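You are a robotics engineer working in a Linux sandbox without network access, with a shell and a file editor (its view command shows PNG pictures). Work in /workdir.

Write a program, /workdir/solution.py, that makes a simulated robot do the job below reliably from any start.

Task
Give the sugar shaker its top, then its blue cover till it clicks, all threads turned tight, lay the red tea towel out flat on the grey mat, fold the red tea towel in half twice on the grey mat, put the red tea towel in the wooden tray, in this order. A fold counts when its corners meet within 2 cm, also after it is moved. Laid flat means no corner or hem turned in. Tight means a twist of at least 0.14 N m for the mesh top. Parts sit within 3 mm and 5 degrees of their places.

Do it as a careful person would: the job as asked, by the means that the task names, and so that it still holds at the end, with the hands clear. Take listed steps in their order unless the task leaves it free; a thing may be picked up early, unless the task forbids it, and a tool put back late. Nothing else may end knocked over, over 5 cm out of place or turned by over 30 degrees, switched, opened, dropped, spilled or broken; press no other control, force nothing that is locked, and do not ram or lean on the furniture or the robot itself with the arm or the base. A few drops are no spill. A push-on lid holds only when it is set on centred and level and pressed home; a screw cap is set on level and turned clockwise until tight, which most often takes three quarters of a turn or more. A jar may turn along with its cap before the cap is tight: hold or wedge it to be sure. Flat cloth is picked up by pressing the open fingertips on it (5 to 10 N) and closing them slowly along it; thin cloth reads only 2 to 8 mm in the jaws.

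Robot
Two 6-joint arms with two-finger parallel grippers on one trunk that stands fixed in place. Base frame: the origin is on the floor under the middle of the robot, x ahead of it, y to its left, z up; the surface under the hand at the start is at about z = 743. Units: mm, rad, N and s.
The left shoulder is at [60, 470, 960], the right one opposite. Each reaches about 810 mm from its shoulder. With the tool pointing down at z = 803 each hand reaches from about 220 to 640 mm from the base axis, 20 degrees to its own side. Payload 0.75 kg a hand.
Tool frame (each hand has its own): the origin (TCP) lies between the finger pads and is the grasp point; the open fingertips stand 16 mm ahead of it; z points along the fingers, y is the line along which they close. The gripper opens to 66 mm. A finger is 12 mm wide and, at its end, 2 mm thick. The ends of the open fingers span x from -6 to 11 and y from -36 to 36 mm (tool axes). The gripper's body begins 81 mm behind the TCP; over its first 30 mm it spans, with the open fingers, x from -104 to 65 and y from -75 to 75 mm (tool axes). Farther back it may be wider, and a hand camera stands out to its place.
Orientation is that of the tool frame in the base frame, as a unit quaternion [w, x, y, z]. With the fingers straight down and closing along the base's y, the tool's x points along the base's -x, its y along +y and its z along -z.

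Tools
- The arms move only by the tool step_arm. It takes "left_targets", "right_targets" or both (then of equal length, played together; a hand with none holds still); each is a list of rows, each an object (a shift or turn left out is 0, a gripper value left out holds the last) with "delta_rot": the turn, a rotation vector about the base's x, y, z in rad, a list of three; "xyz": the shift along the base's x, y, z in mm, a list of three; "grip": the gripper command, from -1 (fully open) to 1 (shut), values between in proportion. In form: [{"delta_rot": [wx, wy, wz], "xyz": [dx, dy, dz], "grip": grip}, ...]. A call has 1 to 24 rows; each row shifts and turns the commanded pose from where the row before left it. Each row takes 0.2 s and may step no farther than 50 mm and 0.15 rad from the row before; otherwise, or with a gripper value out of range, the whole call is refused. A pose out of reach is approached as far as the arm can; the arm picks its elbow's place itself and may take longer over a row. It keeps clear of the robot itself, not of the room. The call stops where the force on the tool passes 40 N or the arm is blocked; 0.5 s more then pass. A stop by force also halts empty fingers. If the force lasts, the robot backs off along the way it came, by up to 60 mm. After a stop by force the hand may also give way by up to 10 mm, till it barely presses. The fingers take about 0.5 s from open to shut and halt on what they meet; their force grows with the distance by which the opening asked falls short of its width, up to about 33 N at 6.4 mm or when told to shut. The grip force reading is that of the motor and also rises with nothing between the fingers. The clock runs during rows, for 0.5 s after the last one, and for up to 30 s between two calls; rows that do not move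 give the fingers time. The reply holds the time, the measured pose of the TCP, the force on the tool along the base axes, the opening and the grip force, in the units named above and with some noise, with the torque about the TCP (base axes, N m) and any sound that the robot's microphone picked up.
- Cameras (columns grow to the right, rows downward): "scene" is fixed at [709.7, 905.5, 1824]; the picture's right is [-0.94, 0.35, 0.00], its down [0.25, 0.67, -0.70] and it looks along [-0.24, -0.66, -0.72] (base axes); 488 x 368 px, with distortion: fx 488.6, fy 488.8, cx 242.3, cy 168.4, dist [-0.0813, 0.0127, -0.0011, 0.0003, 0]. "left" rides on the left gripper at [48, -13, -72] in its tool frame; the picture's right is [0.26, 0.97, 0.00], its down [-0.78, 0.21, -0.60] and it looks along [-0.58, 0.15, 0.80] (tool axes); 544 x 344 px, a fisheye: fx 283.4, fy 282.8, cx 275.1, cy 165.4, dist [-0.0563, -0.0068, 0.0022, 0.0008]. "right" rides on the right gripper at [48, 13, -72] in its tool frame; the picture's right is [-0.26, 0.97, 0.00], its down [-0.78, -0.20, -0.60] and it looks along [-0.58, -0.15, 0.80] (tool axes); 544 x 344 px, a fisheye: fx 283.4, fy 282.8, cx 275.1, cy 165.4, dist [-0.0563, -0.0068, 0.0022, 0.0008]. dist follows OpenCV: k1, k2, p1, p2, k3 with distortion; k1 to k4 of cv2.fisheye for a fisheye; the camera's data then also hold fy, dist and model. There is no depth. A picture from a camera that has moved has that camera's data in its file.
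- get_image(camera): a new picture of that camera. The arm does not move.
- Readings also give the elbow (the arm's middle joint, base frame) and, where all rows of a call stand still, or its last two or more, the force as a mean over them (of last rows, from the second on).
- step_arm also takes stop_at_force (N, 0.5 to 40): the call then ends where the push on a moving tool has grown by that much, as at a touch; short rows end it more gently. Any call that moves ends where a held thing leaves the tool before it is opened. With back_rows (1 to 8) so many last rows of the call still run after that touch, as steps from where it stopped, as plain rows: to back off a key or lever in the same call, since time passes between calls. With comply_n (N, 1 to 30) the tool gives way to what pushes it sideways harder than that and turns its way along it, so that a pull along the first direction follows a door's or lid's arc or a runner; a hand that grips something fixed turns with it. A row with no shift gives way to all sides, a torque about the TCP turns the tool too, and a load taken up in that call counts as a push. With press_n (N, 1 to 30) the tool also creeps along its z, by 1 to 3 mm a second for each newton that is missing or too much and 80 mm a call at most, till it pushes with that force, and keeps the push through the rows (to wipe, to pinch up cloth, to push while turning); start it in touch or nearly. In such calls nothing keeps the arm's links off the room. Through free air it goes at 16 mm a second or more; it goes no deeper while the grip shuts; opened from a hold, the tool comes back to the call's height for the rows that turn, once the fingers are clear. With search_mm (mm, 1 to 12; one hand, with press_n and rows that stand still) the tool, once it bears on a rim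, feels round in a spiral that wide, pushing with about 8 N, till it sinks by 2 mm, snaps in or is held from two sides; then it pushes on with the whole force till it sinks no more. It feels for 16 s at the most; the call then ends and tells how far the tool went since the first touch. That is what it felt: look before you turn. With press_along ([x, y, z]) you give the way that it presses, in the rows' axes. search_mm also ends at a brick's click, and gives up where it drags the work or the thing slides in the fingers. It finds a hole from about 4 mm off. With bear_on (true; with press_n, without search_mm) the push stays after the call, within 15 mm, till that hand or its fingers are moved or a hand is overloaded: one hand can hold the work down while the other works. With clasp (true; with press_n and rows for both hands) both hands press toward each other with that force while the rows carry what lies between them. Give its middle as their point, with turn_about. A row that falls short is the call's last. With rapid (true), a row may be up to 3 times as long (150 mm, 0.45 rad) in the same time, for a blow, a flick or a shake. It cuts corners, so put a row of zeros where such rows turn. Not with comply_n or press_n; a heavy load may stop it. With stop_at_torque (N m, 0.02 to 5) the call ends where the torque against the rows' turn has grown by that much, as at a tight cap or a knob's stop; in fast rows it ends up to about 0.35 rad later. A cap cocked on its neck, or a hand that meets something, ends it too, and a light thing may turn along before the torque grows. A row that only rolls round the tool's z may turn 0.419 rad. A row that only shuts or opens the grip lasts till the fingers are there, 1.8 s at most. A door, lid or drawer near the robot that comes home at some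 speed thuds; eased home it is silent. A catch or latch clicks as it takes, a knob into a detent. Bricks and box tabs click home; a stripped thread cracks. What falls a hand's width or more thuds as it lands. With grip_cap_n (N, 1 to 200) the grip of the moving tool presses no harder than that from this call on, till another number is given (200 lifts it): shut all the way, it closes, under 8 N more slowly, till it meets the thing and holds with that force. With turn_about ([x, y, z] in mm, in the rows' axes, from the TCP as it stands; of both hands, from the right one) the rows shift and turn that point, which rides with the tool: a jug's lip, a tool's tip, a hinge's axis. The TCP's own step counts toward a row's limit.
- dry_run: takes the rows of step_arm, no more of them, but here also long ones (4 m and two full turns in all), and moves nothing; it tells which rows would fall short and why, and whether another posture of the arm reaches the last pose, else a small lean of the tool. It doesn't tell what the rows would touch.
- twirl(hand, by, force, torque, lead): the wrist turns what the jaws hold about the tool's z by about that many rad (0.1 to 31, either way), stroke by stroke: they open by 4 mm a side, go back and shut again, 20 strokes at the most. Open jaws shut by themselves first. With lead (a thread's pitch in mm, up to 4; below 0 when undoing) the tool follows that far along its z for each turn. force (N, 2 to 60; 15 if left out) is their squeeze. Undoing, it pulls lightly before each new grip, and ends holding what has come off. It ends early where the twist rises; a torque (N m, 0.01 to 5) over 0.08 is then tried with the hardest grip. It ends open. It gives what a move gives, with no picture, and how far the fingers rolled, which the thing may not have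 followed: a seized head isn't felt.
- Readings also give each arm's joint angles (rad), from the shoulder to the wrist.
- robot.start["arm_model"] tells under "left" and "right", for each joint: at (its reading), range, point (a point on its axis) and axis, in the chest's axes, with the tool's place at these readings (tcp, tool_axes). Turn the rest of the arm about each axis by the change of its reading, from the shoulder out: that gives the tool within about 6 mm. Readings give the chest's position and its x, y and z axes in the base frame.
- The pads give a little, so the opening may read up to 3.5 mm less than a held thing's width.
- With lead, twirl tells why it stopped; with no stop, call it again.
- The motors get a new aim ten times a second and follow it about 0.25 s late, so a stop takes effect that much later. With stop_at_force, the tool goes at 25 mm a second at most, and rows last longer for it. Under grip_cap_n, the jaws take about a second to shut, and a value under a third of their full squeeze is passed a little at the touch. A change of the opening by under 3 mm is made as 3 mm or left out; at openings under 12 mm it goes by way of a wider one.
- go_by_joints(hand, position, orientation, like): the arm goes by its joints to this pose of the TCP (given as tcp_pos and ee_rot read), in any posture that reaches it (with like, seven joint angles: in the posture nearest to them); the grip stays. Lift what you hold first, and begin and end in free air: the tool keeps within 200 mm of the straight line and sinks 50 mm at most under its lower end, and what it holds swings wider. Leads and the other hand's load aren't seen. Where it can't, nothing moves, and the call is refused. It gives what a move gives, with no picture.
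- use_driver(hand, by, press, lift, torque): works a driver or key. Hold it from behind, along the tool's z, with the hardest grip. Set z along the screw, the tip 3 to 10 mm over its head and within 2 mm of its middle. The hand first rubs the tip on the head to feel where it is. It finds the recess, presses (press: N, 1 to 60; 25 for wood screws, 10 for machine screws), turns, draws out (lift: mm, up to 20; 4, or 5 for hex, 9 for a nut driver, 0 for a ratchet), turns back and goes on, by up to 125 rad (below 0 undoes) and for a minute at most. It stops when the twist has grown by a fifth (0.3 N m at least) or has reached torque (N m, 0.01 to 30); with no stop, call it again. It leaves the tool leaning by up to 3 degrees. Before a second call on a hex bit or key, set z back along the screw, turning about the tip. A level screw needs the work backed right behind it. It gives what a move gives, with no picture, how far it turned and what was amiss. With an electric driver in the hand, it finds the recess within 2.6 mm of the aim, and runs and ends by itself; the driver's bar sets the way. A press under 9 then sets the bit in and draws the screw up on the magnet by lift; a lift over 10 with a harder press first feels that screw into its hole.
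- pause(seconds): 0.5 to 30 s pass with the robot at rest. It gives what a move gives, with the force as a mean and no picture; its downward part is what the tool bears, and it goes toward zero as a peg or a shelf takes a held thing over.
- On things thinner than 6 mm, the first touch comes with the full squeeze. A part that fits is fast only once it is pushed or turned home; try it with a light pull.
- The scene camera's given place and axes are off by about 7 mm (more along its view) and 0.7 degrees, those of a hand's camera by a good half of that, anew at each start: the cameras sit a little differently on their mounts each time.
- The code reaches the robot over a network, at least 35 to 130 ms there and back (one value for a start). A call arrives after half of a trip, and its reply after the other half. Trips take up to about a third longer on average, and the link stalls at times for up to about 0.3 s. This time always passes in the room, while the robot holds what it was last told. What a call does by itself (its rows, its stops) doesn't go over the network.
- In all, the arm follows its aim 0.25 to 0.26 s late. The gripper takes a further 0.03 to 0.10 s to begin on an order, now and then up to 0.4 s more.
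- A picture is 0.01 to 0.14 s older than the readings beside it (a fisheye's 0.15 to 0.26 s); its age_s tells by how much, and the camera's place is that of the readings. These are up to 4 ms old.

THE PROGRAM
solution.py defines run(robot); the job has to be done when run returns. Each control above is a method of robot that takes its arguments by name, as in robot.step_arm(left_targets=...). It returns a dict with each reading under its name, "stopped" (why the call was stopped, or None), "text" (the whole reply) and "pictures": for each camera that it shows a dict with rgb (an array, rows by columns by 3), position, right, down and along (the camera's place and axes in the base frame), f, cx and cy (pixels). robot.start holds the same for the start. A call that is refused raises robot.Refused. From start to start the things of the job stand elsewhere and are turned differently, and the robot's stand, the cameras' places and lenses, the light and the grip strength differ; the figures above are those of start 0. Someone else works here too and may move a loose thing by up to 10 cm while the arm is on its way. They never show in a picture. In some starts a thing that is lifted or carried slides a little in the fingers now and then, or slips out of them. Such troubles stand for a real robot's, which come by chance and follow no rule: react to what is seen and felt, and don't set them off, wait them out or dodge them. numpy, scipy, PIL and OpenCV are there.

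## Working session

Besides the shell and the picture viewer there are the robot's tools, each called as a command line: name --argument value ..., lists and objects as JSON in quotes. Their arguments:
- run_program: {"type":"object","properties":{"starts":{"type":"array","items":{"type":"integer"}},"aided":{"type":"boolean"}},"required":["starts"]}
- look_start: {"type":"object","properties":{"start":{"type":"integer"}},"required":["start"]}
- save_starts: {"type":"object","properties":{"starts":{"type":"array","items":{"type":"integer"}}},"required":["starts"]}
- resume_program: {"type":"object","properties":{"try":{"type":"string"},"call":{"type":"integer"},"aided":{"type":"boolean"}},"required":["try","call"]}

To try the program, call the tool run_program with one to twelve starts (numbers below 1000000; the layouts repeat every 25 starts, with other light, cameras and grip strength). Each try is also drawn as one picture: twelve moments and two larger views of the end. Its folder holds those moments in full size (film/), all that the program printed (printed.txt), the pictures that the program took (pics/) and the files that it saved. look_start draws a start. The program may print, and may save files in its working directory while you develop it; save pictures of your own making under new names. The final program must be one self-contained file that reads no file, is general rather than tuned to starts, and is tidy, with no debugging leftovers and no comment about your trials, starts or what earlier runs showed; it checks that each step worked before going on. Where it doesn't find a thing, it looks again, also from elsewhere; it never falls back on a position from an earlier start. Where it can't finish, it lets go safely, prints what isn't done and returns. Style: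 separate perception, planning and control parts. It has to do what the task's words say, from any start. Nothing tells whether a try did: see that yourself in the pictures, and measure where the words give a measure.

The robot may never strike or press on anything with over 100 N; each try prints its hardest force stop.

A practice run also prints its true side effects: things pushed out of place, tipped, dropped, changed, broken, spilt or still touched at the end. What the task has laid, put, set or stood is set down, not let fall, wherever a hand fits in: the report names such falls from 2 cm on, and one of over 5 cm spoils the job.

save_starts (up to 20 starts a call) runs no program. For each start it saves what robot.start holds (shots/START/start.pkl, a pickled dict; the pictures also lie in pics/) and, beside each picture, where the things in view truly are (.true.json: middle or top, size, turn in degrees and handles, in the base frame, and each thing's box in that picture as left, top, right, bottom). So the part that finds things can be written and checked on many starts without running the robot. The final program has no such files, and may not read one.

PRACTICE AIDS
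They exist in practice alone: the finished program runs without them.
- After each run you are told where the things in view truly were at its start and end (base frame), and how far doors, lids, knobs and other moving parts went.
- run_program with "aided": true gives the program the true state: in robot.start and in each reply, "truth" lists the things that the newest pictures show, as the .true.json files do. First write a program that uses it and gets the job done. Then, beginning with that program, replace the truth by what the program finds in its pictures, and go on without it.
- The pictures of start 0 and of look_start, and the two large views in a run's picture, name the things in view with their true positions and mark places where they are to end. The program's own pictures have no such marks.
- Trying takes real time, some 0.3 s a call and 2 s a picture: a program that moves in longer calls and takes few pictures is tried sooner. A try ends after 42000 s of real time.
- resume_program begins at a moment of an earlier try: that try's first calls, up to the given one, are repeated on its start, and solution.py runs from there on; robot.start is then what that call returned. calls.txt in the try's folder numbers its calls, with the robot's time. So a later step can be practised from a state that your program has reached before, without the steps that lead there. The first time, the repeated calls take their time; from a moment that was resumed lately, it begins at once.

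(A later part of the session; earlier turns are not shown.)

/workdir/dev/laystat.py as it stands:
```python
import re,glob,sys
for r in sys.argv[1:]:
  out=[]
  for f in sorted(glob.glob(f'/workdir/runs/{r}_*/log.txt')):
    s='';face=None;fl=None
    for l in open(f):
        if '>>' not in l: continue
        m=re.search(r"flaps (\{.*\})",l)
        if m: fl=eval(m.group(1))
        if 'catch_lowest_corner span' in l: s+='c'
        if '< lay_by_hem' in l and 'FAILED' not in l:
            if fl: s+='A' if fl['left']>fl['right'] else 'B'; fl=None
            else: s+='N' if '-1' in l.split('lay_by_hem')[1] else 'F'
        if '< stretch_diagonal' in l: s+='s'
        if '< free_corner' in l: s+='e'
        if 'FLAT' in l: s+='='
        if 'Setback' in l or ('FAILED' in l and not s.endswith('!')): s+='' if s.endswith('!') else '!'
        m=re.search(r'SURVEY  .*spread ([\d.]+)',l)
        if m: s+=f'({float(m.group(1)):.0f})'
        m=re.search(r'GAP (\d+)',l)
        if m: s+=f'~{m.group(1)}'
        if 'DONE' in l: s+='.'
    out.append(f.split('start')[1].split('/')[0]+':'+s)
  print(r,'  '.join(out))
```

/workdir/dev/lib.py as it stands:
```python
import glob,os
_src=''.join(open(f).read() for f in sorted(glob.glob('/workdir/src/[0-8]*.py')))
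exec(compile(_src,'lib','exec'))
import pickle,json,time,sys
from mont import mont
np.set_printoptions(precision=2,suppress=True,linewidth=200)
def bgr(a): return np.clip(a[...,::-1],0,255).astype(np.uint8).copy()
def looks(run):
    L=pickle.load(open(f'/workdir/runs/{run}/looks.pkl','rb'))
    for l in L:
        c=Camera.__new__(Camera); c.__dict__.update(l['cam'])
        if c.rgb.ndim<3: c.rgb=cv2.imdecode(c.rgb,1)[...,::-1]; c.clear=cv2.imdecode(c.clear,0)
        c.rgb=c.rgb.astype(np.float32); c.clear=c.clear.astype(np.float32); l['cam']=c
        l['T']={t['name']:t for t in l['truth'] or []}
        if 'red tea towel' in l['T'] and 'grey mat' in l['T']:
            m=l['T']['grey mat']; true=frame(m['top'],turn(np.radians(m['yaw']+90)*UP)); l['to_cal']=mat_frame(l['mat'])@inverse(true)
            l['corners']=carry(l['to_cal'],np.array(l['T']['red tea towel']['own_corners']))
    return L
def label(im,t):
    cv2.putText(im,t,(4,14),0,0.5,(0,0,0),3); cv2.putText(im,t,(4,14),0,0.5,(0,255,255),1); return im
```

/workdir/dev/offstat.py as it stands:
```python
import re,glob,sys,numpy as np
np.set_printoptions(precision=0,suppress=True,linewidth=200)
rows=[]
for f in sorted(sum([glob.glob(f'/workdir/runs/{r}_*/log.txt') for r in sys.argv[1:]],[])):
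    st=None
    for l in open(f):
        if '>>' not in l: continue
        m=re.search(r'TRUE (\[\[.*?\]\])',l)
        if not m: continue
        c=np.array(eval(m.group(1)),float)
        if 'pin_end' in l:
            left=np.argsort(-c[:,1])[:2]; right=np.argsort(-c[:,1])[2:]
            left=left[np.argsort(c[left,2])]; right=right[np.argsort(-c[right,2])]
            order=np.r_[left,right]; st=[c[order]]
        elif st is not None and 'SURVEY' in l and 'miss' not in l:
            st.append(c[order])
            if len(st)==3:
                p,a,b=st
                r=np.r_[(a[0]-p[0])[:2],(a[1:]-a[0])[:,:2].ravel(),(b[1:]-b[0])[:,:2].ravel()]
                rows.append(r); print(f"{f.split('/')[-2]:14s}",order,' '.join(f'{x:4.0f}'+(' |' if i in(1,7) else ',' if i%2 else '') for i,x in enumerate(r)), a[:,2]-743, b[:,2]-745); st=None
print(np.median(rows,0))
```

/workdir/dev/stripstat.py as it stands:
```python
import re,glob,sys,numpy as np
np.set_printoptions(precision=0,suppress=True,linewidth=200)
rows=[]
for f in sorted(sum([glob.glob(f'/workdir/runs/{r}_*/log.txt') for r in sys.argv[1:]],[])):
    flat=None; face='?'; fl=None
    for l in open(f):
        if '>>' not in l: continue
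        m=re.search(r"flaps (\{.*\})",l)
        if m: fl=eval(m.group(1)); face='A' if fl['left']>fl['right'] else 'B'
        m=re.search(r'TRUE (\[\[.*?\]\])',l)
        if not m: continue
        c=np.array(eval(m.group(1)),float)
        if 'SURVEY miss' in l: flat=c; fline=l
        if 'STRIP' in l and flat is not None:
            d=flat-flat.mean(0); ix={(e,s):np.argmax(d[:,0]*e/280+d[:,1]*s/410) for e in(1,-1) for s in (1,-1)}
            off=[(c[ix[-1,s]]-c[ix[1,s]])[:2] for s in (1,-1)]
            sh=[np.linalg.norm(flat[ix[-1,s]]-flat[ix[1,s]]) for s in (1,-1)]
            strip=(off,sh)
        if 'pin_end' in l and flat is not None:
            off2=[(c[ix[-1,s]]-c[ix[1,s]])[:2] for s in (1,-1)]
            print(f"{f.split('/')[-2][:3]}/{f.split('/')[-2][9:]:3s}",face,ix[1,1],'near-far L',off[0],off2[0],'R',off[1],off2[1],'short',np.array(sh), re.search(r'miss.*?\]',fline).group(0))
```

run_program --starts '[174,175,176,177,178,179,180,181,182,183,184,185]' --aided true

```text
start 174: the program ran to its end; ended at 310 s after 201 calls; force stops 0; side effects: none; picture: runs/066_start174/film.png
truly, at the start (base frame, mm): shaker can middle [734.0, -231.0, 781.0], turned -65.0 degrees; mesh top middle [631.0, -424.0, 750.0], turned -67.0 degrees; blue cover middle [731.0, 278.0, 746.0], turned -120.0 degrees; red tea towel middle [428.0, 441.0, 762.0], its own corners [[390.0, 415.0, 742.0], [424.0, 327.0, 741.0], [496.0, 342.0, 770.0], [512.0, 543.0, 741.0]], 26% lying open; grey mat top [443.0, 40.0, 743.0], turned -90.0 degrees; linen tray top [415.0, -365.0, 745.0], turned -85.0 degrees; wooden tray middle [415.0, -365.0, 752.0], turned -85.0 degrees; tea towel middle [68.0, 1048.0, 913.0], its own corners [[-46.0, 881.0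, 911.0], [-41.0, 883.0, 913.0], [-42.0, 890.0, 914.0], [-42.0, 894.0, 916.0]], 26% lying open
truly, at the end (base frame, mm): shaker can middle [734.0, -231.0, 781.0], turned -65.0 degrees; mesh top middle [631.0, -424.0, 750.0], turned -67.0 degrees; blue cover middle [731.0, 278.0, 746.0], turned -120.0 degrees; red tea towel middle [432.0, -363.0, 748.0], its own corners [[344.0, -292.0, 755.0], [337.0, -290.0, 752.0], [341.0, -289.0, 748.0], [341.0, -288.0, 746.0]], 26% lying open; grey mat top [443.0, 40.0, 743.0], turned -90.0 degrees; linen tray top [415.0, -365.0, 745.0], turned -85.0 degrees; wooden tray middle [415.0, -365.0, 752.0], turned -85.0 degrees

start 175: the program ran to its end; ended at 563 s after 359 calls; force stops 0; side effects: none; picture: runs/066_start175/film.png
truly, at the start (base frame, mm): shaker can middle [610.0, -385.0, 781.0], turned -101.0 degrees; mesh top middle [704.0, -457.0, 750.0], turned -82.0 degrees; blue cover middle [725.0, 241.0, 746.0], turned -55.0 degrees; red tea towel middle [428.0, 341.0, 762.0], its own corners [[390.0, 315.0, 742.0], [424.0, 227.0, 741.0], [496.0, 242.0, 770.0], [512.0, 443.0, 741.0]], 26% lying open; grey mat top [443.0, -60.0, 743.0], turned -90.0 degrees; linen tray top [399.0, -454.0, 745.0], turned -86.0 degrees; tea towel middle [68.0, 948.0, 913.0], its own corners [[-46.0, 781.0, 911.0], [-41.0, 783.0, 913.0], [-42.0, 790.0, 914.0], [-42.0, 794.0, 916.0]], 26% lying open; wooden tray middle [399.0, -454.0, 752.0], turned -86.0 degrees
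truly, at the end (base frame, mm): shaker can middle [610.0, -385.0, 781.0], turned -101.0 degrees; mesh top middle [704.0, -457.0, 750.0], turned -82.0 degrees; blue cover middle [725.0, 241.0, 746.0], turned -55.0 degrees; red tea towel middle [477.0, -64.0, 750.0], its own corners [[279.0, -204.0, 747.0], [547.0, -235.0, 744.0], [569.0, 148.0, 761.0], [526.0, -103.0, 744.0]], 52% lying open; grey mat top [443.0, -60.0, 743.0], turned -90.0 degrees; linen tray top [399.0, -454.0, 745.0], turned -86.0 degrees; wooden tray middle [399.0, -454.0, 752.0], turned -86.0 degrees
EXC KeyboardInterrupt('time')

start 176: the program ran to its end; ended at 317 s after 200 calls; force stops 0; side effects: none; picture: runs/066_start176/film.png
truly, at the start (base frame, mm): shaker can middle [684.0, -273.0, 781.0], turned -67.0 degrees; mesh top middle [651.0, -395.0, 750.0], turned -125.0 degrees; blue cover middle [712.0, 242.0, 746.0], turned -71.0 degrees; red tea towel middle [428.0, 441.0, 762.0], its own corners [[390.0, 415.0, 742.0], [424.0, 327.0, 741.0], [496.0, 342.0, 770.0], [512.0, 543.0, 741.0]], 26% lying open; grey mat top [443.0, 40.0, 743.0], turned -90.0 degrees; linen tray top [411.0, -356.0, 745.0], turned -89.0 degrees; wooden tray middle [411.0, -356.0, 752.0], turned -89.0 degrees
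truly, at the end (base frame, mm): shaker can middle [684.0, -273.0, 781.0], turned -67.0 degrees; mesh top middle [651.0, -395.0, 750.0], turned -125.0 degrees; blue cover middle [712.0, 242.0, 746.0], turned -71.0 degrees; red tea towel middle [418.0, -360.0, 750.0], its own corners [[331.0, -290.0, 753.0], [341.0, -296.0, 763.0], [326.0, -278.0, 746.0], [326.0, -277.0, 747.0]], 26% lying open; grey mat top [443.0, 40.0, 743.0], turned -90.0 degrees; linen tray top [412.0, -356.0, 745.0], turned -89.0 degrees; wooden tray middle [412.0, -356.0, 752.0], turned -89.0 degrees

start 177: the program ran to its end; ended at 331 s after 202 calls; force stops 0; side effects: none; picture: runs/066_start177/film.png
truly, at the start (base frame, mm): shaker can middle [715.0, -313.0, 781.0], turned -80.0 degrees; mesh top middle [632.0, -450.0, 750.0], turned -73.0 degrees; blue cover middle [704.0, 202.0, 746.0], turned -128.0 degrees; red tea towel middle [428.0, 341.0, 762.0], its own corners [[390.0, 315.0, 742.0], [424.0, 227.0, 741.0], [496.0, 242.0, 770.0], [512.0, 443.0, 741.0]], 26% lying open; grey mat top [443.0, -60.0, 743.0], turned -90.0 degrees; linen tray top [414.0, -475.0, 745.0], turned -89.0 degrees; wooden tray middle [414.0, -475.0, 752.0], turned -89.0 degrees
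truly, at the end (base frame, mm): shaker can middle [715.0, -313.0, 781.0], turned -80.0 degrees; mesh top middle [632.0, -450.0, 750.0], turned -73.0 degrees; blue cover middle [704.0, 202.0, 746.0], turned -128.0 degrees; red tea towel middle [425.0, -477.0, 748.0], its own corners [[330.0, -407.0, 750.0], [333.0, -404.0, 752.0], [335.0, -399.0, 746.0], [336.0, -398.0, 748.0]], 26% lying open; grey mat top [443.0, -60.0, 743.0], turned -90.0 degrees; linen tray top [415.0, -476.0, 745.0], turned -89.0 degrees; wooden tray middle [415.0, -476.0, 752.0], turned -89.0 degrees

start 178: the program ran to its end; ended at 331 s after 204 calls; force stops 0; side effects: none; picture: runs/066_start178/film.png
truly, at the start (base frame, mm): shaker can middle [628.0, -388.0, 781.0], turned -90.0 degrees; mesh top middle [660.0, -479.0, 750.0], turned -121.0 degrees; blue cover middle [702.0, 242.0, 746.0], turned -70.0 degrees; red tea towel middle [428.0, 341.0, 762.0], its own corners [[390.0, 316.0, 742.0], [424.0, 228.0, 741.0], [496.0, 242.0, 770.0], [512.0, 443.0, 741.0]], 26% lying open; grey mat top [443.0, -60.0, 743.0], turned -90.0 degrees; linen tray top [422.0, -446.0, 745.0], turned -89.0 degrees; tea towel middle [68.0, 948.0, 913.0], its own corners [[-46.0, 781.0, 911.0], [-41.0, 783.0, 913.0], [-42.0, 790.0, 914.0], [-42.0, 794.0, 916.0]], 26% lying open
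truly, at the end (base frame, mm): shaker can middle [628.0, -388.0, 781.0], turned -90.0 degrees; mesh top middle [660.0, -479.0, 750.0], turned -121.0 degrees; blue cover middle [702.0, 242.0, 746.0], turned -70.0 degrees; red tea towel middle [430.0, -453.0, 750.0], its own corners [[326.0, -400.0, 752.0], [334.0, -397.0, 752.0], [326.0, -387.0, 746.0], [328.0, -386.0, 747.0]], 26% lying open; grey mat top [443.0, -60.0, 743.0], turned -90.0 degrees; linen tray top [422.0, -446.0, 745.0], turned -89.0 degrees; wooden tray middle [422.0, -446.0, 752.0], turned -89.0 degrees

start 179: the program ran to its end; ended at 560 s after 341 calls; force stops 0; side effects: red towel is still touched; picture: runs/066_start179/film.png
truly, at the start (base frame, mm): shaker can middle [657.0, -384.0, 781.0], turned -100.0 degrees; mesh top middle [618.0, -460.0, 750.0], turned -96.0 degrees; blue cover middle [580.0, 264.0, 746.0], turned -94.0 degrees; red tea towel middle [428.0, 341.0, 762.0], its own corners [[390.0, 315.0, 742.0], [424.0, 227.0, 741.0], [496.0, 242.0, 770.0], [512.0, 443.0, 741.0]], 26% lying open; grey mat top [443.0, -60.0, 743.0], turned -90.0 degrees; linen tray top [414.0, -473.0, 745.0], turned -92.0 degrees; wooden tray middle [414.0, -473.0, 752.0], turned -92.0 degrees
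truly, at the end (base frame, mm): shaker can middle [657.0, -384.0, 781.0], turned -100.0 degrees; mesh top middle [618.0, -460.0, 750.0], turned -96.0 degrees; blue cover middle [580.0, 264.0, 746.0], turned -94.0 degrees; red tea towel middle [385.0, 5.0, 747.0], its own corners [[443.0, 113.0, 744.0], [454.0, 100.0, 752.0], [451.0, 98.0, 744.0], [454.0, 98.0, 745.0]], 26% lying open; grey mat top [443.0, -60.0, 743.0], turned -90.0 degrees; linen tray top [415.0, -473.0, 745.0], turned -92.0 degrees
EXC KeyboardInterrupt('time')

start 180: the program ran to its end; ended at 411 s after 260 calls; force stops 0; side effects: none; picture: runs/066_start180/film.png
truly, at the start (base frame, mm): shaker can middle [658.0, -365.0, 781.0], turned -97.0 degrees; mesh top middle [626.0, -484.0, 750.0], turned -113.0 degrees; blue cover middle [661.0, 194.0, 746.0], turned -85.0 degrees; red tea towel middle [428.0, 341.0, 762.0], its own corners [[390.0, 315.0, 742.0], [424.0, 227.0, 741.0], [496.0, 242.0, 770.0], [512.0, 443.0, 741.0]], 26% lying open; grey mat top [443.0, -60.0, 743.0], turned -90.0 degrees; linen tray top [414.0, -457.0, 745.0], turned -94.0 degrees
truly, at the end (base frame, mm): shaker can middle [658.0, -365.0, 781.0], turned -97.0 degrees; mesh top middle [626.0, -484.0, 750.0], turned -113.0 degrees; blue cover middle [661.0, 194.0, 746.0], turned -85.0 degrees; red tea towel middle [436.0, -460.0, 749.0], its own corners [[363.0, -376.0, 751.0], [355.0, -377.0, 749.0], [360.0, -369.0, 748.0], [360.0, -368.0, 746.0]], 27% lying open; grey mat top [443.0, -60.0, 743.0], turned -90.0 degrees; linen tray top [418.0, -459.0, 745.0], turned -94.0 degrees; wooden tray middle [418.0, -459.0, 752.0], turned -94.0 degrees

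start 181: the program ran to its end; ended at 438 s after 266 calls; force stops 0; side effects: none; picture: runs/066_start181/film.png
truly, at the start (base frame, mm): shaker can middle [650.0, -357.0, 781.0], turned -68.0 degrees; mesh top middle [637.0, -458.0, 750.0], turned -71.0 degrees; blue cover middle [563.0, 267.0, 746.0], turned -122.0 degrees; red tea towel middle [428.0, 341.0, 762.0], its own corners [[390.0, 315.0, 742.0], [424.0, 227.0, 741.0], [496.0, 242.0, 770.0], [512.0, 443.0, 741.0]], 26% lying open; grey mat top [443.0, -60.0, 743.0], turned -90.0 degrees; linen tray top [409.0, -456.0, 745.0], turned -93.0 degrees; tea towel middle [68.0, 948.0, 913.0], its own corners [[-46.0, 781.0, 911.0], [-41.0, 783.0, 913.0], [-42.0, 790.0, 914.0], [-42.0, 794.0, 916.0]], 26% lying open; wooden tray middle [409.0, -456.0, 752.0], turned -93.0 degrees
truly, at the end (base frame, mm): shaker can middle [650.0, -357.0, 781.0], turned -68.0 degrees; mesh top middle [637.0, -458.0, 750.0], turned -71.0 degrees; blue cover middle [563.0, 267.0, 746.0], turned -122.0 degrees; red tea towel middle [422.0, -450.0, 749.0], its own corners [[341.0, -376.0, 752.0], [344.0, -374.0, 752.0], [334.0, -361.0, 750.0], [335.0, -361.0, 752.0]], 28% lying open; grey mat top [443.0, -60.0, 743.0], turned -90.0 degrees; linen tray top [412.0, -457.0, 745.0], turned -93.0 degrees; wooden tray middle [412.0, -457.0, 752.0], turned -93.0 degrees

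start 182: the program ran to its end; ended at 561 s after 347 calls; force stops 0; side effects: none; picture: runs/066_start182/film.png
truly, at the start (base frame, mm): shaker can middle [717.0, -346.0, 781.0], turned -123.0 degrees; mesh top middle [654.0, -431.0, 750.0], turned -84.0 degrees; blue cover middle [570.0, 299.0, 746.0], turned -76.0 degrees; red tea towel middle [428.0, 341.0, 762.0], its own corners [[390.0, 315.0, 742.0], [424.0, 227.0, 741.0], [496.0, 242.0, 770.0], [512.0, 443.0, 741.0]], 26% lying open; grey mat top [443.0, -60.0, 743.0], turned -90.0 degrees; linen tray top [402.0, -469.0, 745.0], turned -86.0 degrees; wooden tray middle [402.0, -469.0, 752.0], turned -86.0 degrees
truly, at the end (base frame, mm): shaker can middle [717.0, -346.0, 781.0], turned -123.0 degrees; mesh top middle [654.0, -431.0, 750.0], turned -84.0 degrees; blue cover middle [570.0, 299.0, 746.0], turned -76.0 degrees; red tea towel middle [384.0, -1.0, 747.0], its own corners [[451.0, 96.0, 753.0], [451.0, 97.0, 752.0], [452.0, 94.0, 745.0], [448.0, 95.0, 744.0]], 26% lying open; grey mat top [443.0, -60.0, 743.0], turned -90.0 degrees; linen tray top [402.0, -469.0, 745.0], turned -86.0 degrees
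EXC KeyboardInterrupt('time')

start 183: the program ran to its end; ended at 567 s after 350 calls; force stops 0; side effects: red towel is still touched; picture: runs/066_start183/film.png
truly, at the start (base frame, mm): shaker can middle [701.0, -293.0, 781.0], turned -64.0 degrees; mesh top middle [610.0, -383.0, 750.0], turned -90.0 degrees; blue cover middle [600.0, 270.0, 746.0], turned -71.0 degrees; red tea towel middle [428.0, 341.0, 762.0], its own corners [[390.0, 315.0, 742.0], [424.0, 227.0, 741.0], [496.0, 242.0, 770.0], [512.0, 443.0, 741.0]], 26% lying open; grey mat top [443.0, -60.0, 743.0], turned -90.0 degrees; linen tray top [403.0, -449.0, 745.0], turned -90.0 degrees; tea towel middle [68.0, 948.0, 913.0], its own corners [[-46.0, 781.0, 911.0], [-41.0, 783.0, 913.0], [-42.0, 790.0, 914.0], [-42.0, 794.0, 916.0]], 26% lying open; wooden tray middle [403.0, -449.0, 752.0], turned -90.0 degrees
truly, at the end (base frame, mm): shaker can middle [701.0, -293.0, 781.0], turned -64.0 degrees; mesh top middle [610.0, -383.0, 750.0], turned -90.0 degrees; blue cover middle [600.0, 270.0, 746.0], turned -71.0 degrees; red tea towel middle [386.0, 4.0, 747.0], its own corners [[452.0, 98.0, 755.0], [454.0, 98.0, 748.0], [449.0, 101.0, 745.0], [446.0, 102.0, 744.0]], 25% lying open; grey mat top [443.0, -60.0, 743.0], turned -90.0 degrees; linen tray top [403.0, -449.0, 745.0], turned -90.0 degrees; wooden tray middle [403.0, -449.0, 752.0], turned -90.0 degrees
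EXC KeyboardInterrupt('time')

start 184: the program ran to its end; ended at 562 s after 341 calls; force stops 0; side effects: red towel is still touched; picture: runs/066_start184/film.png
truly, at the start (base frame, mm): shaker can middle [617.0, -393.0, 781.0], turned -74.0 degrees; mesh top middle [700.0, -420.0, 750.0], turned -77.0 degrees; blue cover middle [665.0, 281.0, 746.0], turned -110.0 degrees; red tea towel middle [428.0, 341.0, 762.0], its own corners [[390.0, 315.0, 742.0], [424.0, 227.0, 741.0], [496.0, 242.0, 770.0], [512.0, 443.0, 741.0]], 26% lying open; grey mat top [443.0, -60.0, 743.0], turned -90.0 degrees; linen tray top [403.0, -433.0, 745.0], turned -90.0 degrees
truly, at the end (base frame, mm): shaker can middle [617.0, -393.0, 781.0], turned -74.0 degrees; mesh top middle [700.0, -420.0, 750.0], turned -77.0 degrees; blue cover middle [665.0, 281.0, 746.0], turned -110.0 degrees; red tea towel middle [434.0, -33.0, 745.0], its own corners [[587.0, -228.0, 744.0], [305.0, -212.0, 744.0], [287.0, 117.0, 744.0], [545.0, 165.0, 744.0]], 92% lying open; grey mat top [443.0, -60.0, 743.0], turned -90.0 degrees; linen tray top [403.0, -433.0, 745.0], turned -90.0 degrees; wooden tray middle [403.0, -433.0, 752.0], turned -90.0 degrees
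EXC KeyboardInterrupt('time')

start 185: the program ran to its end; ended at 357 s after 209 calls; force stops 0; side effects: none; picture: runs/066_start185/film.png
truly, at the start (base frame, mm): shaker can middle [689.0, -367.0, 781.0], turned -113.0 degrees; mesh top middle [706.0, -465.0, 750.0], turned -90.0 degrees; blue cover middle [607.0, 295.0, 746.0], turned -61.0 degrees; red tea towel middle [428.0, 341.0, 762.0], its own corners [[390.0, 315.0, 742.0], [424.0, 227.0, 741.0], [496.0, 242.0, 770.0], [512.0, 443.0, 741.0]], 26% lying open; grey mat top [443.0, -60.0, 743.0], turned -90.0 degrees; linen tray top [408.0, -473.0, 745.0], turned -100.0 degrees; tea towel middle [68.0, 948.0, 913.0], its own corners [[-46.0, 781.0, 911.0], [-41.0, 783.0, 913.0], [-42.0, 790.0, 914.0], [-42.0, 794.0, 916.0]], 26% lying open; wooden tray middle [408.0, -473.0, 752.0], turned -100.0 degrees
truly, at the end (base frame, mm): shaker can middle [689.0, -367.0, 781.0], turned -113.0 degrees; mesh top middle [706.0, -465.0, 750.0], turned -90.0 degrees; blue cover middle [607.0, 295.0, 746.0], turned -61.0 degrees; red tea towel middle [430.0, -464.0, 749.0], its own corners [[362.0, -365.0, 748.0], [366.0, -364.0, 751.0], [371.0, -363.0, 746.0], [370.0, -363.0, 748.0]], 26% lying open; grey mat top [443.0, -60.0, 743.0], turned -90.0 degrees; linen tray top [412.0, -475.0, 745.0], turned -99.0 degrees; wooden tray middle [412.0, -475.0, 752.0], turned -99.0 degrees
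```

```bash
cd /workdir && python3 dev/laystat.py 066; python3 dev/offstat.py 066; python3 dev/stripstat.py 066; grep -h "Setback\|Traceback" runs/066*/log.txt | cut -c1-150
```

```text
066 174:ccAs=(27)~4(10)~7.  175:ccAs=(7)~10(12)~10!ccA(456)!(456)!(456)!(456)!(456)  176:ccB=(23)~5(29)~14.  177:ccBs=(11)~11(11)~4.  178:ccBs=(16)~14(15)~13.  179:ccBs=(13)~12(21)~19!ccAs=  180:ccccA=(12)~13(11)~7.  181:c!ccBs=(8)~10(17)~14.  182:ccAsNcccBs=  183:ccB=(24)~17(18)~18!ccBs=(13)~13  184:c!ccBFccBs  185:ccBs=(8)~10(9)~9.
066_start174   [3 2 0 1]   -1    2 |   17   15,   18   14,   18   18 |    0   -1,    3   -4,   -4   -2, [ 1.  1. 12.  9.] [ 1.  3. 10.  7.]
066_start175   [3 2 1 0]    1    1 |    1   -1,    3   -2,    3   -2 |    0   -1,   -3   -8,    5   -8, [1. 4. 5. 7.] [1. 6. 6. 8.]
066_start176   [2 3 1 0]    1    2 |    5    0,   -5  -13,   -1   -2 |    0    1,   16  -17,    5  -12, [ 1.  2. 19.  8.] [ 1.  2. 18.  8.]
066_start177   [2 3 0 1]    2    0 |    3    1,   -5    8,    2    3 |    1    1,   -5   -8,   -2   -5, [1. 2. 6. 7.] [1. 3. 5. 7.]
066_start178   [2 3 0 1]    2    0 |    4   -2,   -2   12,    5    5 |    2    1,    0  -13,    8  -10, [1. 1. 6. 6.] [1. 2. 7. 7.]
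066_start179   [2 3 0 1]   -3    1 |    4    0,   -2   11,    4    3 |    0    1,   -1  -20,    9  -18, [1. 3. 5. 5.] [1. 2. 6. 6.]
066_start180   [3 2 1 0]    5    0 |    1    2,   -3   -9,    0   -2 |    0   -1,   -5   -9,    3   -8, [1. 3. 4. 4.] [1. 3. 4. 6.]
066_start181   [2 3 0 1]    3    3 |    2   -1,   -4    4,    0    1 |    1    0,    7  -15,   10  -13, [3. 4. 7. 7.] [5. 7. 7. 7.]
066_start183   [2 3 0 1]    1    2 |    4   -2,   -1    5,    3  -19 |    1    2,   -6   -5,   12   -2, [1. 2. 8. 6.] [1. 2. 7. 6.]
066_start185   [2 3 0 1]    3    0 |    1    2,   -3    7,    0    4 |   -1    0,   -9   -2,   -5   -1, [1. 3. 3. 6.] [1. 3. 3. 6.]
[ 2.  1.  4.  0. -2.  6.  2.  2.  0.  0. -2. -8.  5. -8.]
066/174 A 2 near-far L [-18. -16.] [-20. -14.] R [-8.  1.] [-9.  1.] short [279. 283.] miss 3 dent 2 [1, 1, 6, 1]
066/175 A 2 near-far L [-3.  3.] [-1.  2.] R [-6.  1.] [-6.  1.] short [282. 284.] miss 4 dent 2 [2, 1, 3, 1]
066/176 B 3 near-far L [-5.  0.] [-4.  1.] R [-24.  22.] [-24.  22.] short [282. 274.] miss 4 dent 5 [2, 3, 1, 1]
066/177 B 3 near-far L [-2.  0.] [-3.  0.] R [-3. -1.] [-3. -1.] short [287. 283.] miss 4 dent 2 [1, 2, 1, 1]
066/178 B 3 near-far L [-2.  2.] [-3.  2.] R [0. 3.] [0. 3.] short [284. 278.] miss 6 dent 5 [2, 1, 2, 1]
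066/179 B 3 near-far L [-3.  1.] [-3.  1.] R [-3. -1.] [-2. -1.] short [283. 282.] miss 2 dent 5 [1, 1, 2, 1]
066/179 A 3 near-far L [-2.  0.] [-3.  1.] R [-6.  2.] [-6.  2.] short [284. 284.] miss 4 dent 4 [1, 1, 2, 2]
066/180 A 2 near-far L [-1. -1.] [-1. -1.] R [-6. -2.] [-6. -2.] short [269. 283.] miss 7 dent 5 [2, 0, 1, 1]
066/181 B 3 near-far L [-2.  2.] [-3.  2.] R [-4. -1.] [-4. -1.] short [281. 282.] miss 3 dent 1 [2, 1, 1, 0]
066/182 B 2 near-far L [-3.  0.] [-4.  1.] R [-5.  2.] [-5.  2.] short [285. 280.] miss 3 dent 4 [1, 3, 3, 0]
066/183 B 3 near-far L [-4.  4.] [-2.  3.] R [-3.  3.] [-4.  3.] short [281. 269.] miss 7 dent 6 [0, -1, 2, 0]
066/183 B 2 near-far L [-4.  4.] [-4.  3.] R [-7.  2.] [-7.  1.] short [283. 280.] miss 5 dent 5 [2, 1, 4, 2]
066/185 B 3 near-far L [ 0. -1.] [-1. -1.] R [-5. -2.] [-5. -2.] short [286. 283.] miss 4 dent 2 [1, 1, 1, 1]
[200 306s] >> PRINT Setback: the folded towel does not lie within the tray
[309 484s] >> PRINT Setback: the towel lies out of reach
[322 505s] >> PRINT Setback: the towel lies out of reach
[335 526s] >> PRINT Setback: the towel lies out of reach
[348 546s] >> PRINT Setback: the towel lies out of reach
[359 563s] Traceback (most recent call last):
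[200 326s] >> PRINT Setback: the folded towel's corners do not meet
[341 560s] Traceback (most recent call last):
[79 117s] >> PRINT Setback: the hanging towel's lowest corner was not seen
[347 561s] Traceback (most recent call last):
[185 302s] >> PRINT Setback: the folded towel's corners do not meet
[350 567s] Traceback (most recent call last):
[75 126s] >> PRINT Setback: the hanging towel's lowest corner was not seen
[341 562s] Traceback (most recent call last):
```

```bash
cd /workdir/dev && cat v47.py tops.py v41.py v46.py; ls; grep '>>' ../runs/066_start174/log.txt | cut -c1-260
```

```text
from lib import *
from tops import runs,groups
items=[]
for run in sum([runs(p) for p in sys.argv[1:]],[]):
    try: L=looks(run)
    except FileNotFoundError: continue
    for n,g in enumerate(groups(L,'survey')):
        if len(g)<4 or g[-1]['T']['red tea towel']['lies_open']<0.9: continue
        cloth=ClothMap([l['cam'] for l in g]); cs=cloth.corners(); place,miss=fit_rectangle(cs,TOWEL_SIZE); dent=cloth.dent(place,TOWEL_SIZE)
        c=g[-1]['corners']; tc={k:Corner(c[np.argmin(length(c[:,:2]-v.tip))][:2],0,0) for k,v in cs.items()}; tm=fit_rectangle(tc,TOWEL_SIZE)[1]
        if miss>32: continue
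        for k,v in cs.items():
            if v.bluntness>2.5:
                m=v.tip; l=min(g,key=lambda l:length(l['cam'].position[:2]-m)); cen=m+20*v.inward
                G=Grid((cen[0]-40,cen[0]+40,cen[1]-40,cen[1]+40),0.45); im=bgr(G.view(l['cam'],745)[0]*1.1)
                for u in G.cell(cloth.outline): cv2.circle(im,tuple(u.round().astype(int)),0,(255,0,0),-1)
                t=c[np.argmin(length(c[:,:2]-m))]; cv2.circle(im,tuple(G.cell(t[None])[0].round().astype(int)),2,(0,255,0),-1)
                im=label(im,f"{run[2]}/{run[9:]}:{n} b{v.bluntness:.0f} z{t[2]-743:.0f}"); cv2.putText(im,f"m{miss:.0f} d{dent:.0f} true{tm:.0f}",(4,170),0,0.5,(0,255,255),1)
                items.append((v.bluntness,im[:178,:178]))
items.sort(key=lambda x:-x[0]); print(len(items))
mont([i[1] for i in items[:40]],'/workdir/view/a.png',8,1.0)
from lib import *
# tops.py cols mm_per_px run:k,k  (k-th survey)
def top(group,step,area=None,z=745):
    m=group[0]['mat']; g=Grid(area or (m[0]-200,m[0]+180,m[1]-260,m[1]+270),step); best=np.zeros(g.xy.shape[:2]); im=np.zeros(g.xy.shape[:2]+(3,))
    for l in group:
        a,v=g.view(l['cam'],z); w=v/length(np.dstack([g.xy,np.full(best.shape,z)])-l['cam'].position)
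        im[w>best]=a[w>best]; best=np.maximum(best,w)
    im=bgr(im*1.15)
    if 'corners' in group[-1]:
        for k,u in enumerate(g.cell(group[-1]['corners'])): cv2.circle(im,tuple(u.round().astype(int)),2,(0,255,0),-1); cv2.putText(im,str(k),tuple(u.round().astype(int)+3),0,0.45,(0,255,0),1)
    return im
def groups(L,tag):
    out=[]; prev=-9
    for i,l in enumerate(L):
        if l['tag']==tag:
            if i==prev+1 and len(out[-1])<4: out[-1].append(l)
            else: out.append([l])
            prev=i
    return out
def runs(pat): return [p.split('/')[-1] for p in sorted(glob.glob('/workdir/runs/'+pat),key=lambda p:int(p.split('start')[-1]))]
if __name__=='__main__':
  ims=[]
  for a in sys.argv[3:]:
    pat,sel,tag=(a.split(':')+['',''])[:3]
    for run in runs(pat):
        G=groups(looks(run),tag or 'survey')
        for k in (map(int,sel.split(',')) if sel else range(len(G))):
            if -len(G)<=k<len(G): ims.append(label(top(G[k],float(sys.argv[2])),f'{run} {tag} {k}'))
  mont(ims,'/workdir/view/a.png',int(sys.argv[1]),1.0)
from lib import *
from tops import runs
ims=[]
for run in sum([runs(p) for p in sys.argv[2:]],[]):
    L=looks(run); prev=None; ph=None
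    for i,l in enumerate(L):
        if l['tag']=='pin_end':
            g=[k['cam'] for k in L[:i] if k['tag']=='survey'][-4:]; cl=ClothMap(g); ph=plaid_phase(cl,cl.corners()[-1,'right'],745)[0]; print(run[-3:],ph%39,end='; ')
        ok=l['tag']==sys.argv[1] and (prev!=l['tag'] if l['tag']!='survey' else prev=='survey' and l['T']['red tea towel']['lies_open']<0.35); prev=l['tag']
        if not ok: continue
        c=l['corners']; cen=carry(l['to_cal'],np.array(l['T']['red tea towel']['centre'],float)); z=min(c[:,2].min(),746)+5
        cloth=ClothMap([l['cam']],z)
        try: st=cloth.corner(np.median(c,0),cen-np.median(c,0))
        except Failure: continue
        t=stacked_tips(cloth,st,z+2,ph); g=length(t[:,None]-t).max(); true=length(c[:,None]-c).max()
        G=Grid((st.tip[0]-60+45*st.inward[0],st.tip[0]+60+45*st.inward[0],st.tip[1]-100,st.tip[1]+25),0.6); im=bgr(G.view(l['cam'],z)[0]*1.15)
        for u in G.cell(c): cv2.circle(im,tuple(u.round().astype(int)),1,(0,255,0),-1)
        for j,u in enumerate(G.cell(t)): cv2.circle(im,tuple(u.round().astype(int)),3,(0,255,255) if j else (255,0,0),1)
        ims.append(label(im,f"{run[-3:]} {g:.0f}/{true:.0f} b{st.bluntness:.0f}"))
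mont(ims,'/workdir/view/a.png',7,1.0)
from lib import *
from tops import runs
ims=[]
which=int(sys.argv[1])
for run in sum([runs(p) for p in sys.argv[2:]],[]):
    L=looks(run); ii=[i for i,l in enumerate(L) if l['tag']=='inspect_packet']
    for i in ii:
        l=L[i]; c=l['corners']; z=751; m=carry(l['to_cal'],np.array(l['T']['red tea towel']['centre'],float))
        if (m[1]<-250)!=which: continue
        G=Grid((m[0]-100-30*which,m[0]+100+30*which,m[1]-130+20*which,m[1]+130-20*which),0.72); acc=np.zeros(G.xy.shape[:2]+(3,))
        for k in (L[i-1],L[i-2],l) if not which else (l,L[i-1],L[i-2]):
            col,val=G.view(k['cam'],z); val=val&(col.max(2)>55); acc[val]=col[val]
        im=bgr(acc*1.1)
        for j,u in enumerate(G.cell(c)): cv2.circle(im,tuple(u.round().astype(int)),2,(0,255,0),-1)
        ims.append(label(im,f"{run[-3:]} {length(c[:,None]-c).max():.0f} z{l['T']['red tea towel']['top_z']-743:.0f}"))
mont(ims,'/workdir/view/a.png',4,1.0)
a1.py
a2.py
a2.txt
a3.py
a4.py
a5.py
a6.py
a7.py
a8.py
b.sh
base.py
build.sh
c1.py
c2.py
calib.pkl
cam.py
clothx.py
cz.py
e1.py
e2.py
ears.py
ears2.py
ears3.py
ed.py
f1.py
f2.py
f3.py
f4.py
f5.py
facestat.py
fm.py
full.py
fviews.pkl
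g.sh
g1.py
g2.py
g3.py
g4.py
g5.py
g6.py
harness.py
hooks.py
hooks2.py
k1.py
k10.py
k11.py
k12.py
k13.py
k14.py
k15.py
k16.py
k17.py
k2.py
k3.py
k4.py
k5.py
k6.py
k7.py
k8.py
k9.py
kin.py
last.sh
layouts.py
laystat.py
lib.py
m1.py
m2.py
mont.py
names.py
offstat.py
ov.py
p1.py
p2.py
p3.py
p4.py
p5.py
p6.py
p7.py
pinchstat.py
pv.py
pv2.py
q1.py
q2.py
s1.py
s2.py
s3.py
s4.py
s5.py
sg.sh
sh.py
sh2.py
show.py
src_v1
src_v10
src_v11
src_v2
src_v3
src_v4
src_v5
src_v6
src_v7
src_v8
src_v9
stripstat.py
t1.py
t2.py
t3.py
t4.py
tops.py
traystat.py
trx.py
v40.py
v41.py
v42.py
v43.py
v44.py
v45.py
v46.py
v47.py
v48.py
v49.py
variant
w.py
x1.py
x10.py
x2.py
x3.py
x4.py
x5.py
x6.py
x7.py
x8.py
x9.py
y.py
y1.py
z.py
z1.py
z2.py
z3.py
z4.py
[39 48s] >> < pinch True aim [array([440, 456, 745])] lean [0.0] l:w5.0 tip[443 454 742] c0@71
[59 80s] >> < catch_lowest_corner span 326 l:w3.3 tip[ 389    0 1207] c2@90 r:w1.3 tip[453  43 908] c0@43
[81 114s] >> < catch_lowest_corner span 467 l:w1.3 tip[380 -20 861] c2@25 r:w1.0 tip[ 390   -1 1315] c0@39
[85 126s] >> < flaps {'left': 0.47, 'right': 0.03}
[89 130s] >> < flaps {'left': 0.47, 'right': 0.03}
[98 141s] >> < pinch True aim [array([459, -39, 745])] lean [0.05] l:w1.3 tip[281 267 762] c2@23 r:w2.6 tip[455 -22 745] c1@21
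[105 158s] >> < lay_by_hem 1
[114 169s] >> SURVEY miss 14 dent 19 [1, 1, 3, 1] [[254.0, 282.0], [406.0, 411.0]] TRUE [[285, -178, 744], [568, -177, 744], [563, 231, 744], [306, 232, 749]] [283, 409, 257, 412] top 761.0 open 0.95 spread 495.4
[120 179s] >> < stretch_diagonal 
[127 185s] >> SURVEY miss 3 dent 2 [1, 1, 6, 1] [[275.0, 283.0], [412.0, 411.0]] TRUE [[287, -177, 744], [570, -183, 744], [567, 231, 744], [288, 233, 749]] [283, 415, 279, 411] top 749.0 open 1.0 spread 503.4
[127 185s] >> < smooth_towel FLAT
[127 185s] >> SURVEY miss 3 dent 2 [1, 1, 6, 1] [[275.0, 283.0], [412.0, 411.0]] TRUE [[287, -177, 744], [570, -183, 744], [567, 231, 744], [288, 233, 749]] [283, 415, 279, 411] top 749.0 open 1.0 spread 503.4
[135 203s] >> < pinch True aim [array([428, 217, 745]), array([ 428, -168,  745])] lean [0.0, 0.5] l:w2.3 tip[433 214 745] c3@120 r:w2.3 tip[ 433 -165  748] c0@121
[140 212s] >> < fold_lengthwise STRIP TRUE [[433, -313, 746], [441, -314, 746], [446, 92, 744], [428, 76, 744]] [8, 407, 24, 390] top 807.0 open 0.48 spread 407.1
[150 224s] >> < pin_end [417.  76. 751.]TRUE [[432, -313, 746], [441, -314, 746], [449, 87, 744], [429, 73, 743]] [9, 402, 24, 387] top 807.0 open 0.48 spread 402.2
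[164 249s] >> SURVEY  [2, 2, 2, 2] [[145.0, 150.0], [209.0, 208.0]] TRUE [[446, 89, 755], [446, 93, 752], [445, 90, 744], [428, 75, 744]] [5, 9, 23, 25] top 758.0 open 0.27 spread 26.7
[166 253s] >> < stacked_tips GAP 4 true 26.7
[174 264s] >> < find_tray [ 418. -360.] 6 true [ 418.1 -359.7] 5
[183 282s] >> < shovel_corner w4.3 TRUE [[442, 86, 755], [444, 93, 753], [445, 91, 744], [428, 75, 744]] [8, 9, 23, 21] top 761.0 open 0.25 spread 25.7
[193 300s] >> < find_tray [ 418. -360.] 6 true [ 418.1 -359.7] 5
[197 304s] >> SURVEY  [3, -4, 16, 2] [[191.0, 192.0], [143.0, 141.0]] TRUE [[346, -287, 755], [339, -285, 752], [343, -284, 748], [343, -283, 746]] [8, 6, 2, 10] top 763.0 open 0.26 spread 10.3
[199 306s] >> < stacked_tips GAP 7 true 10.3
[199 306s] >> < check_tray DONE
```

```bash
cd /workdir/dev && python3 v47.py '066*' && cp ../view/a.png ../view/b.png && python3 v46.py 1 '066*'
```

```text
20
```

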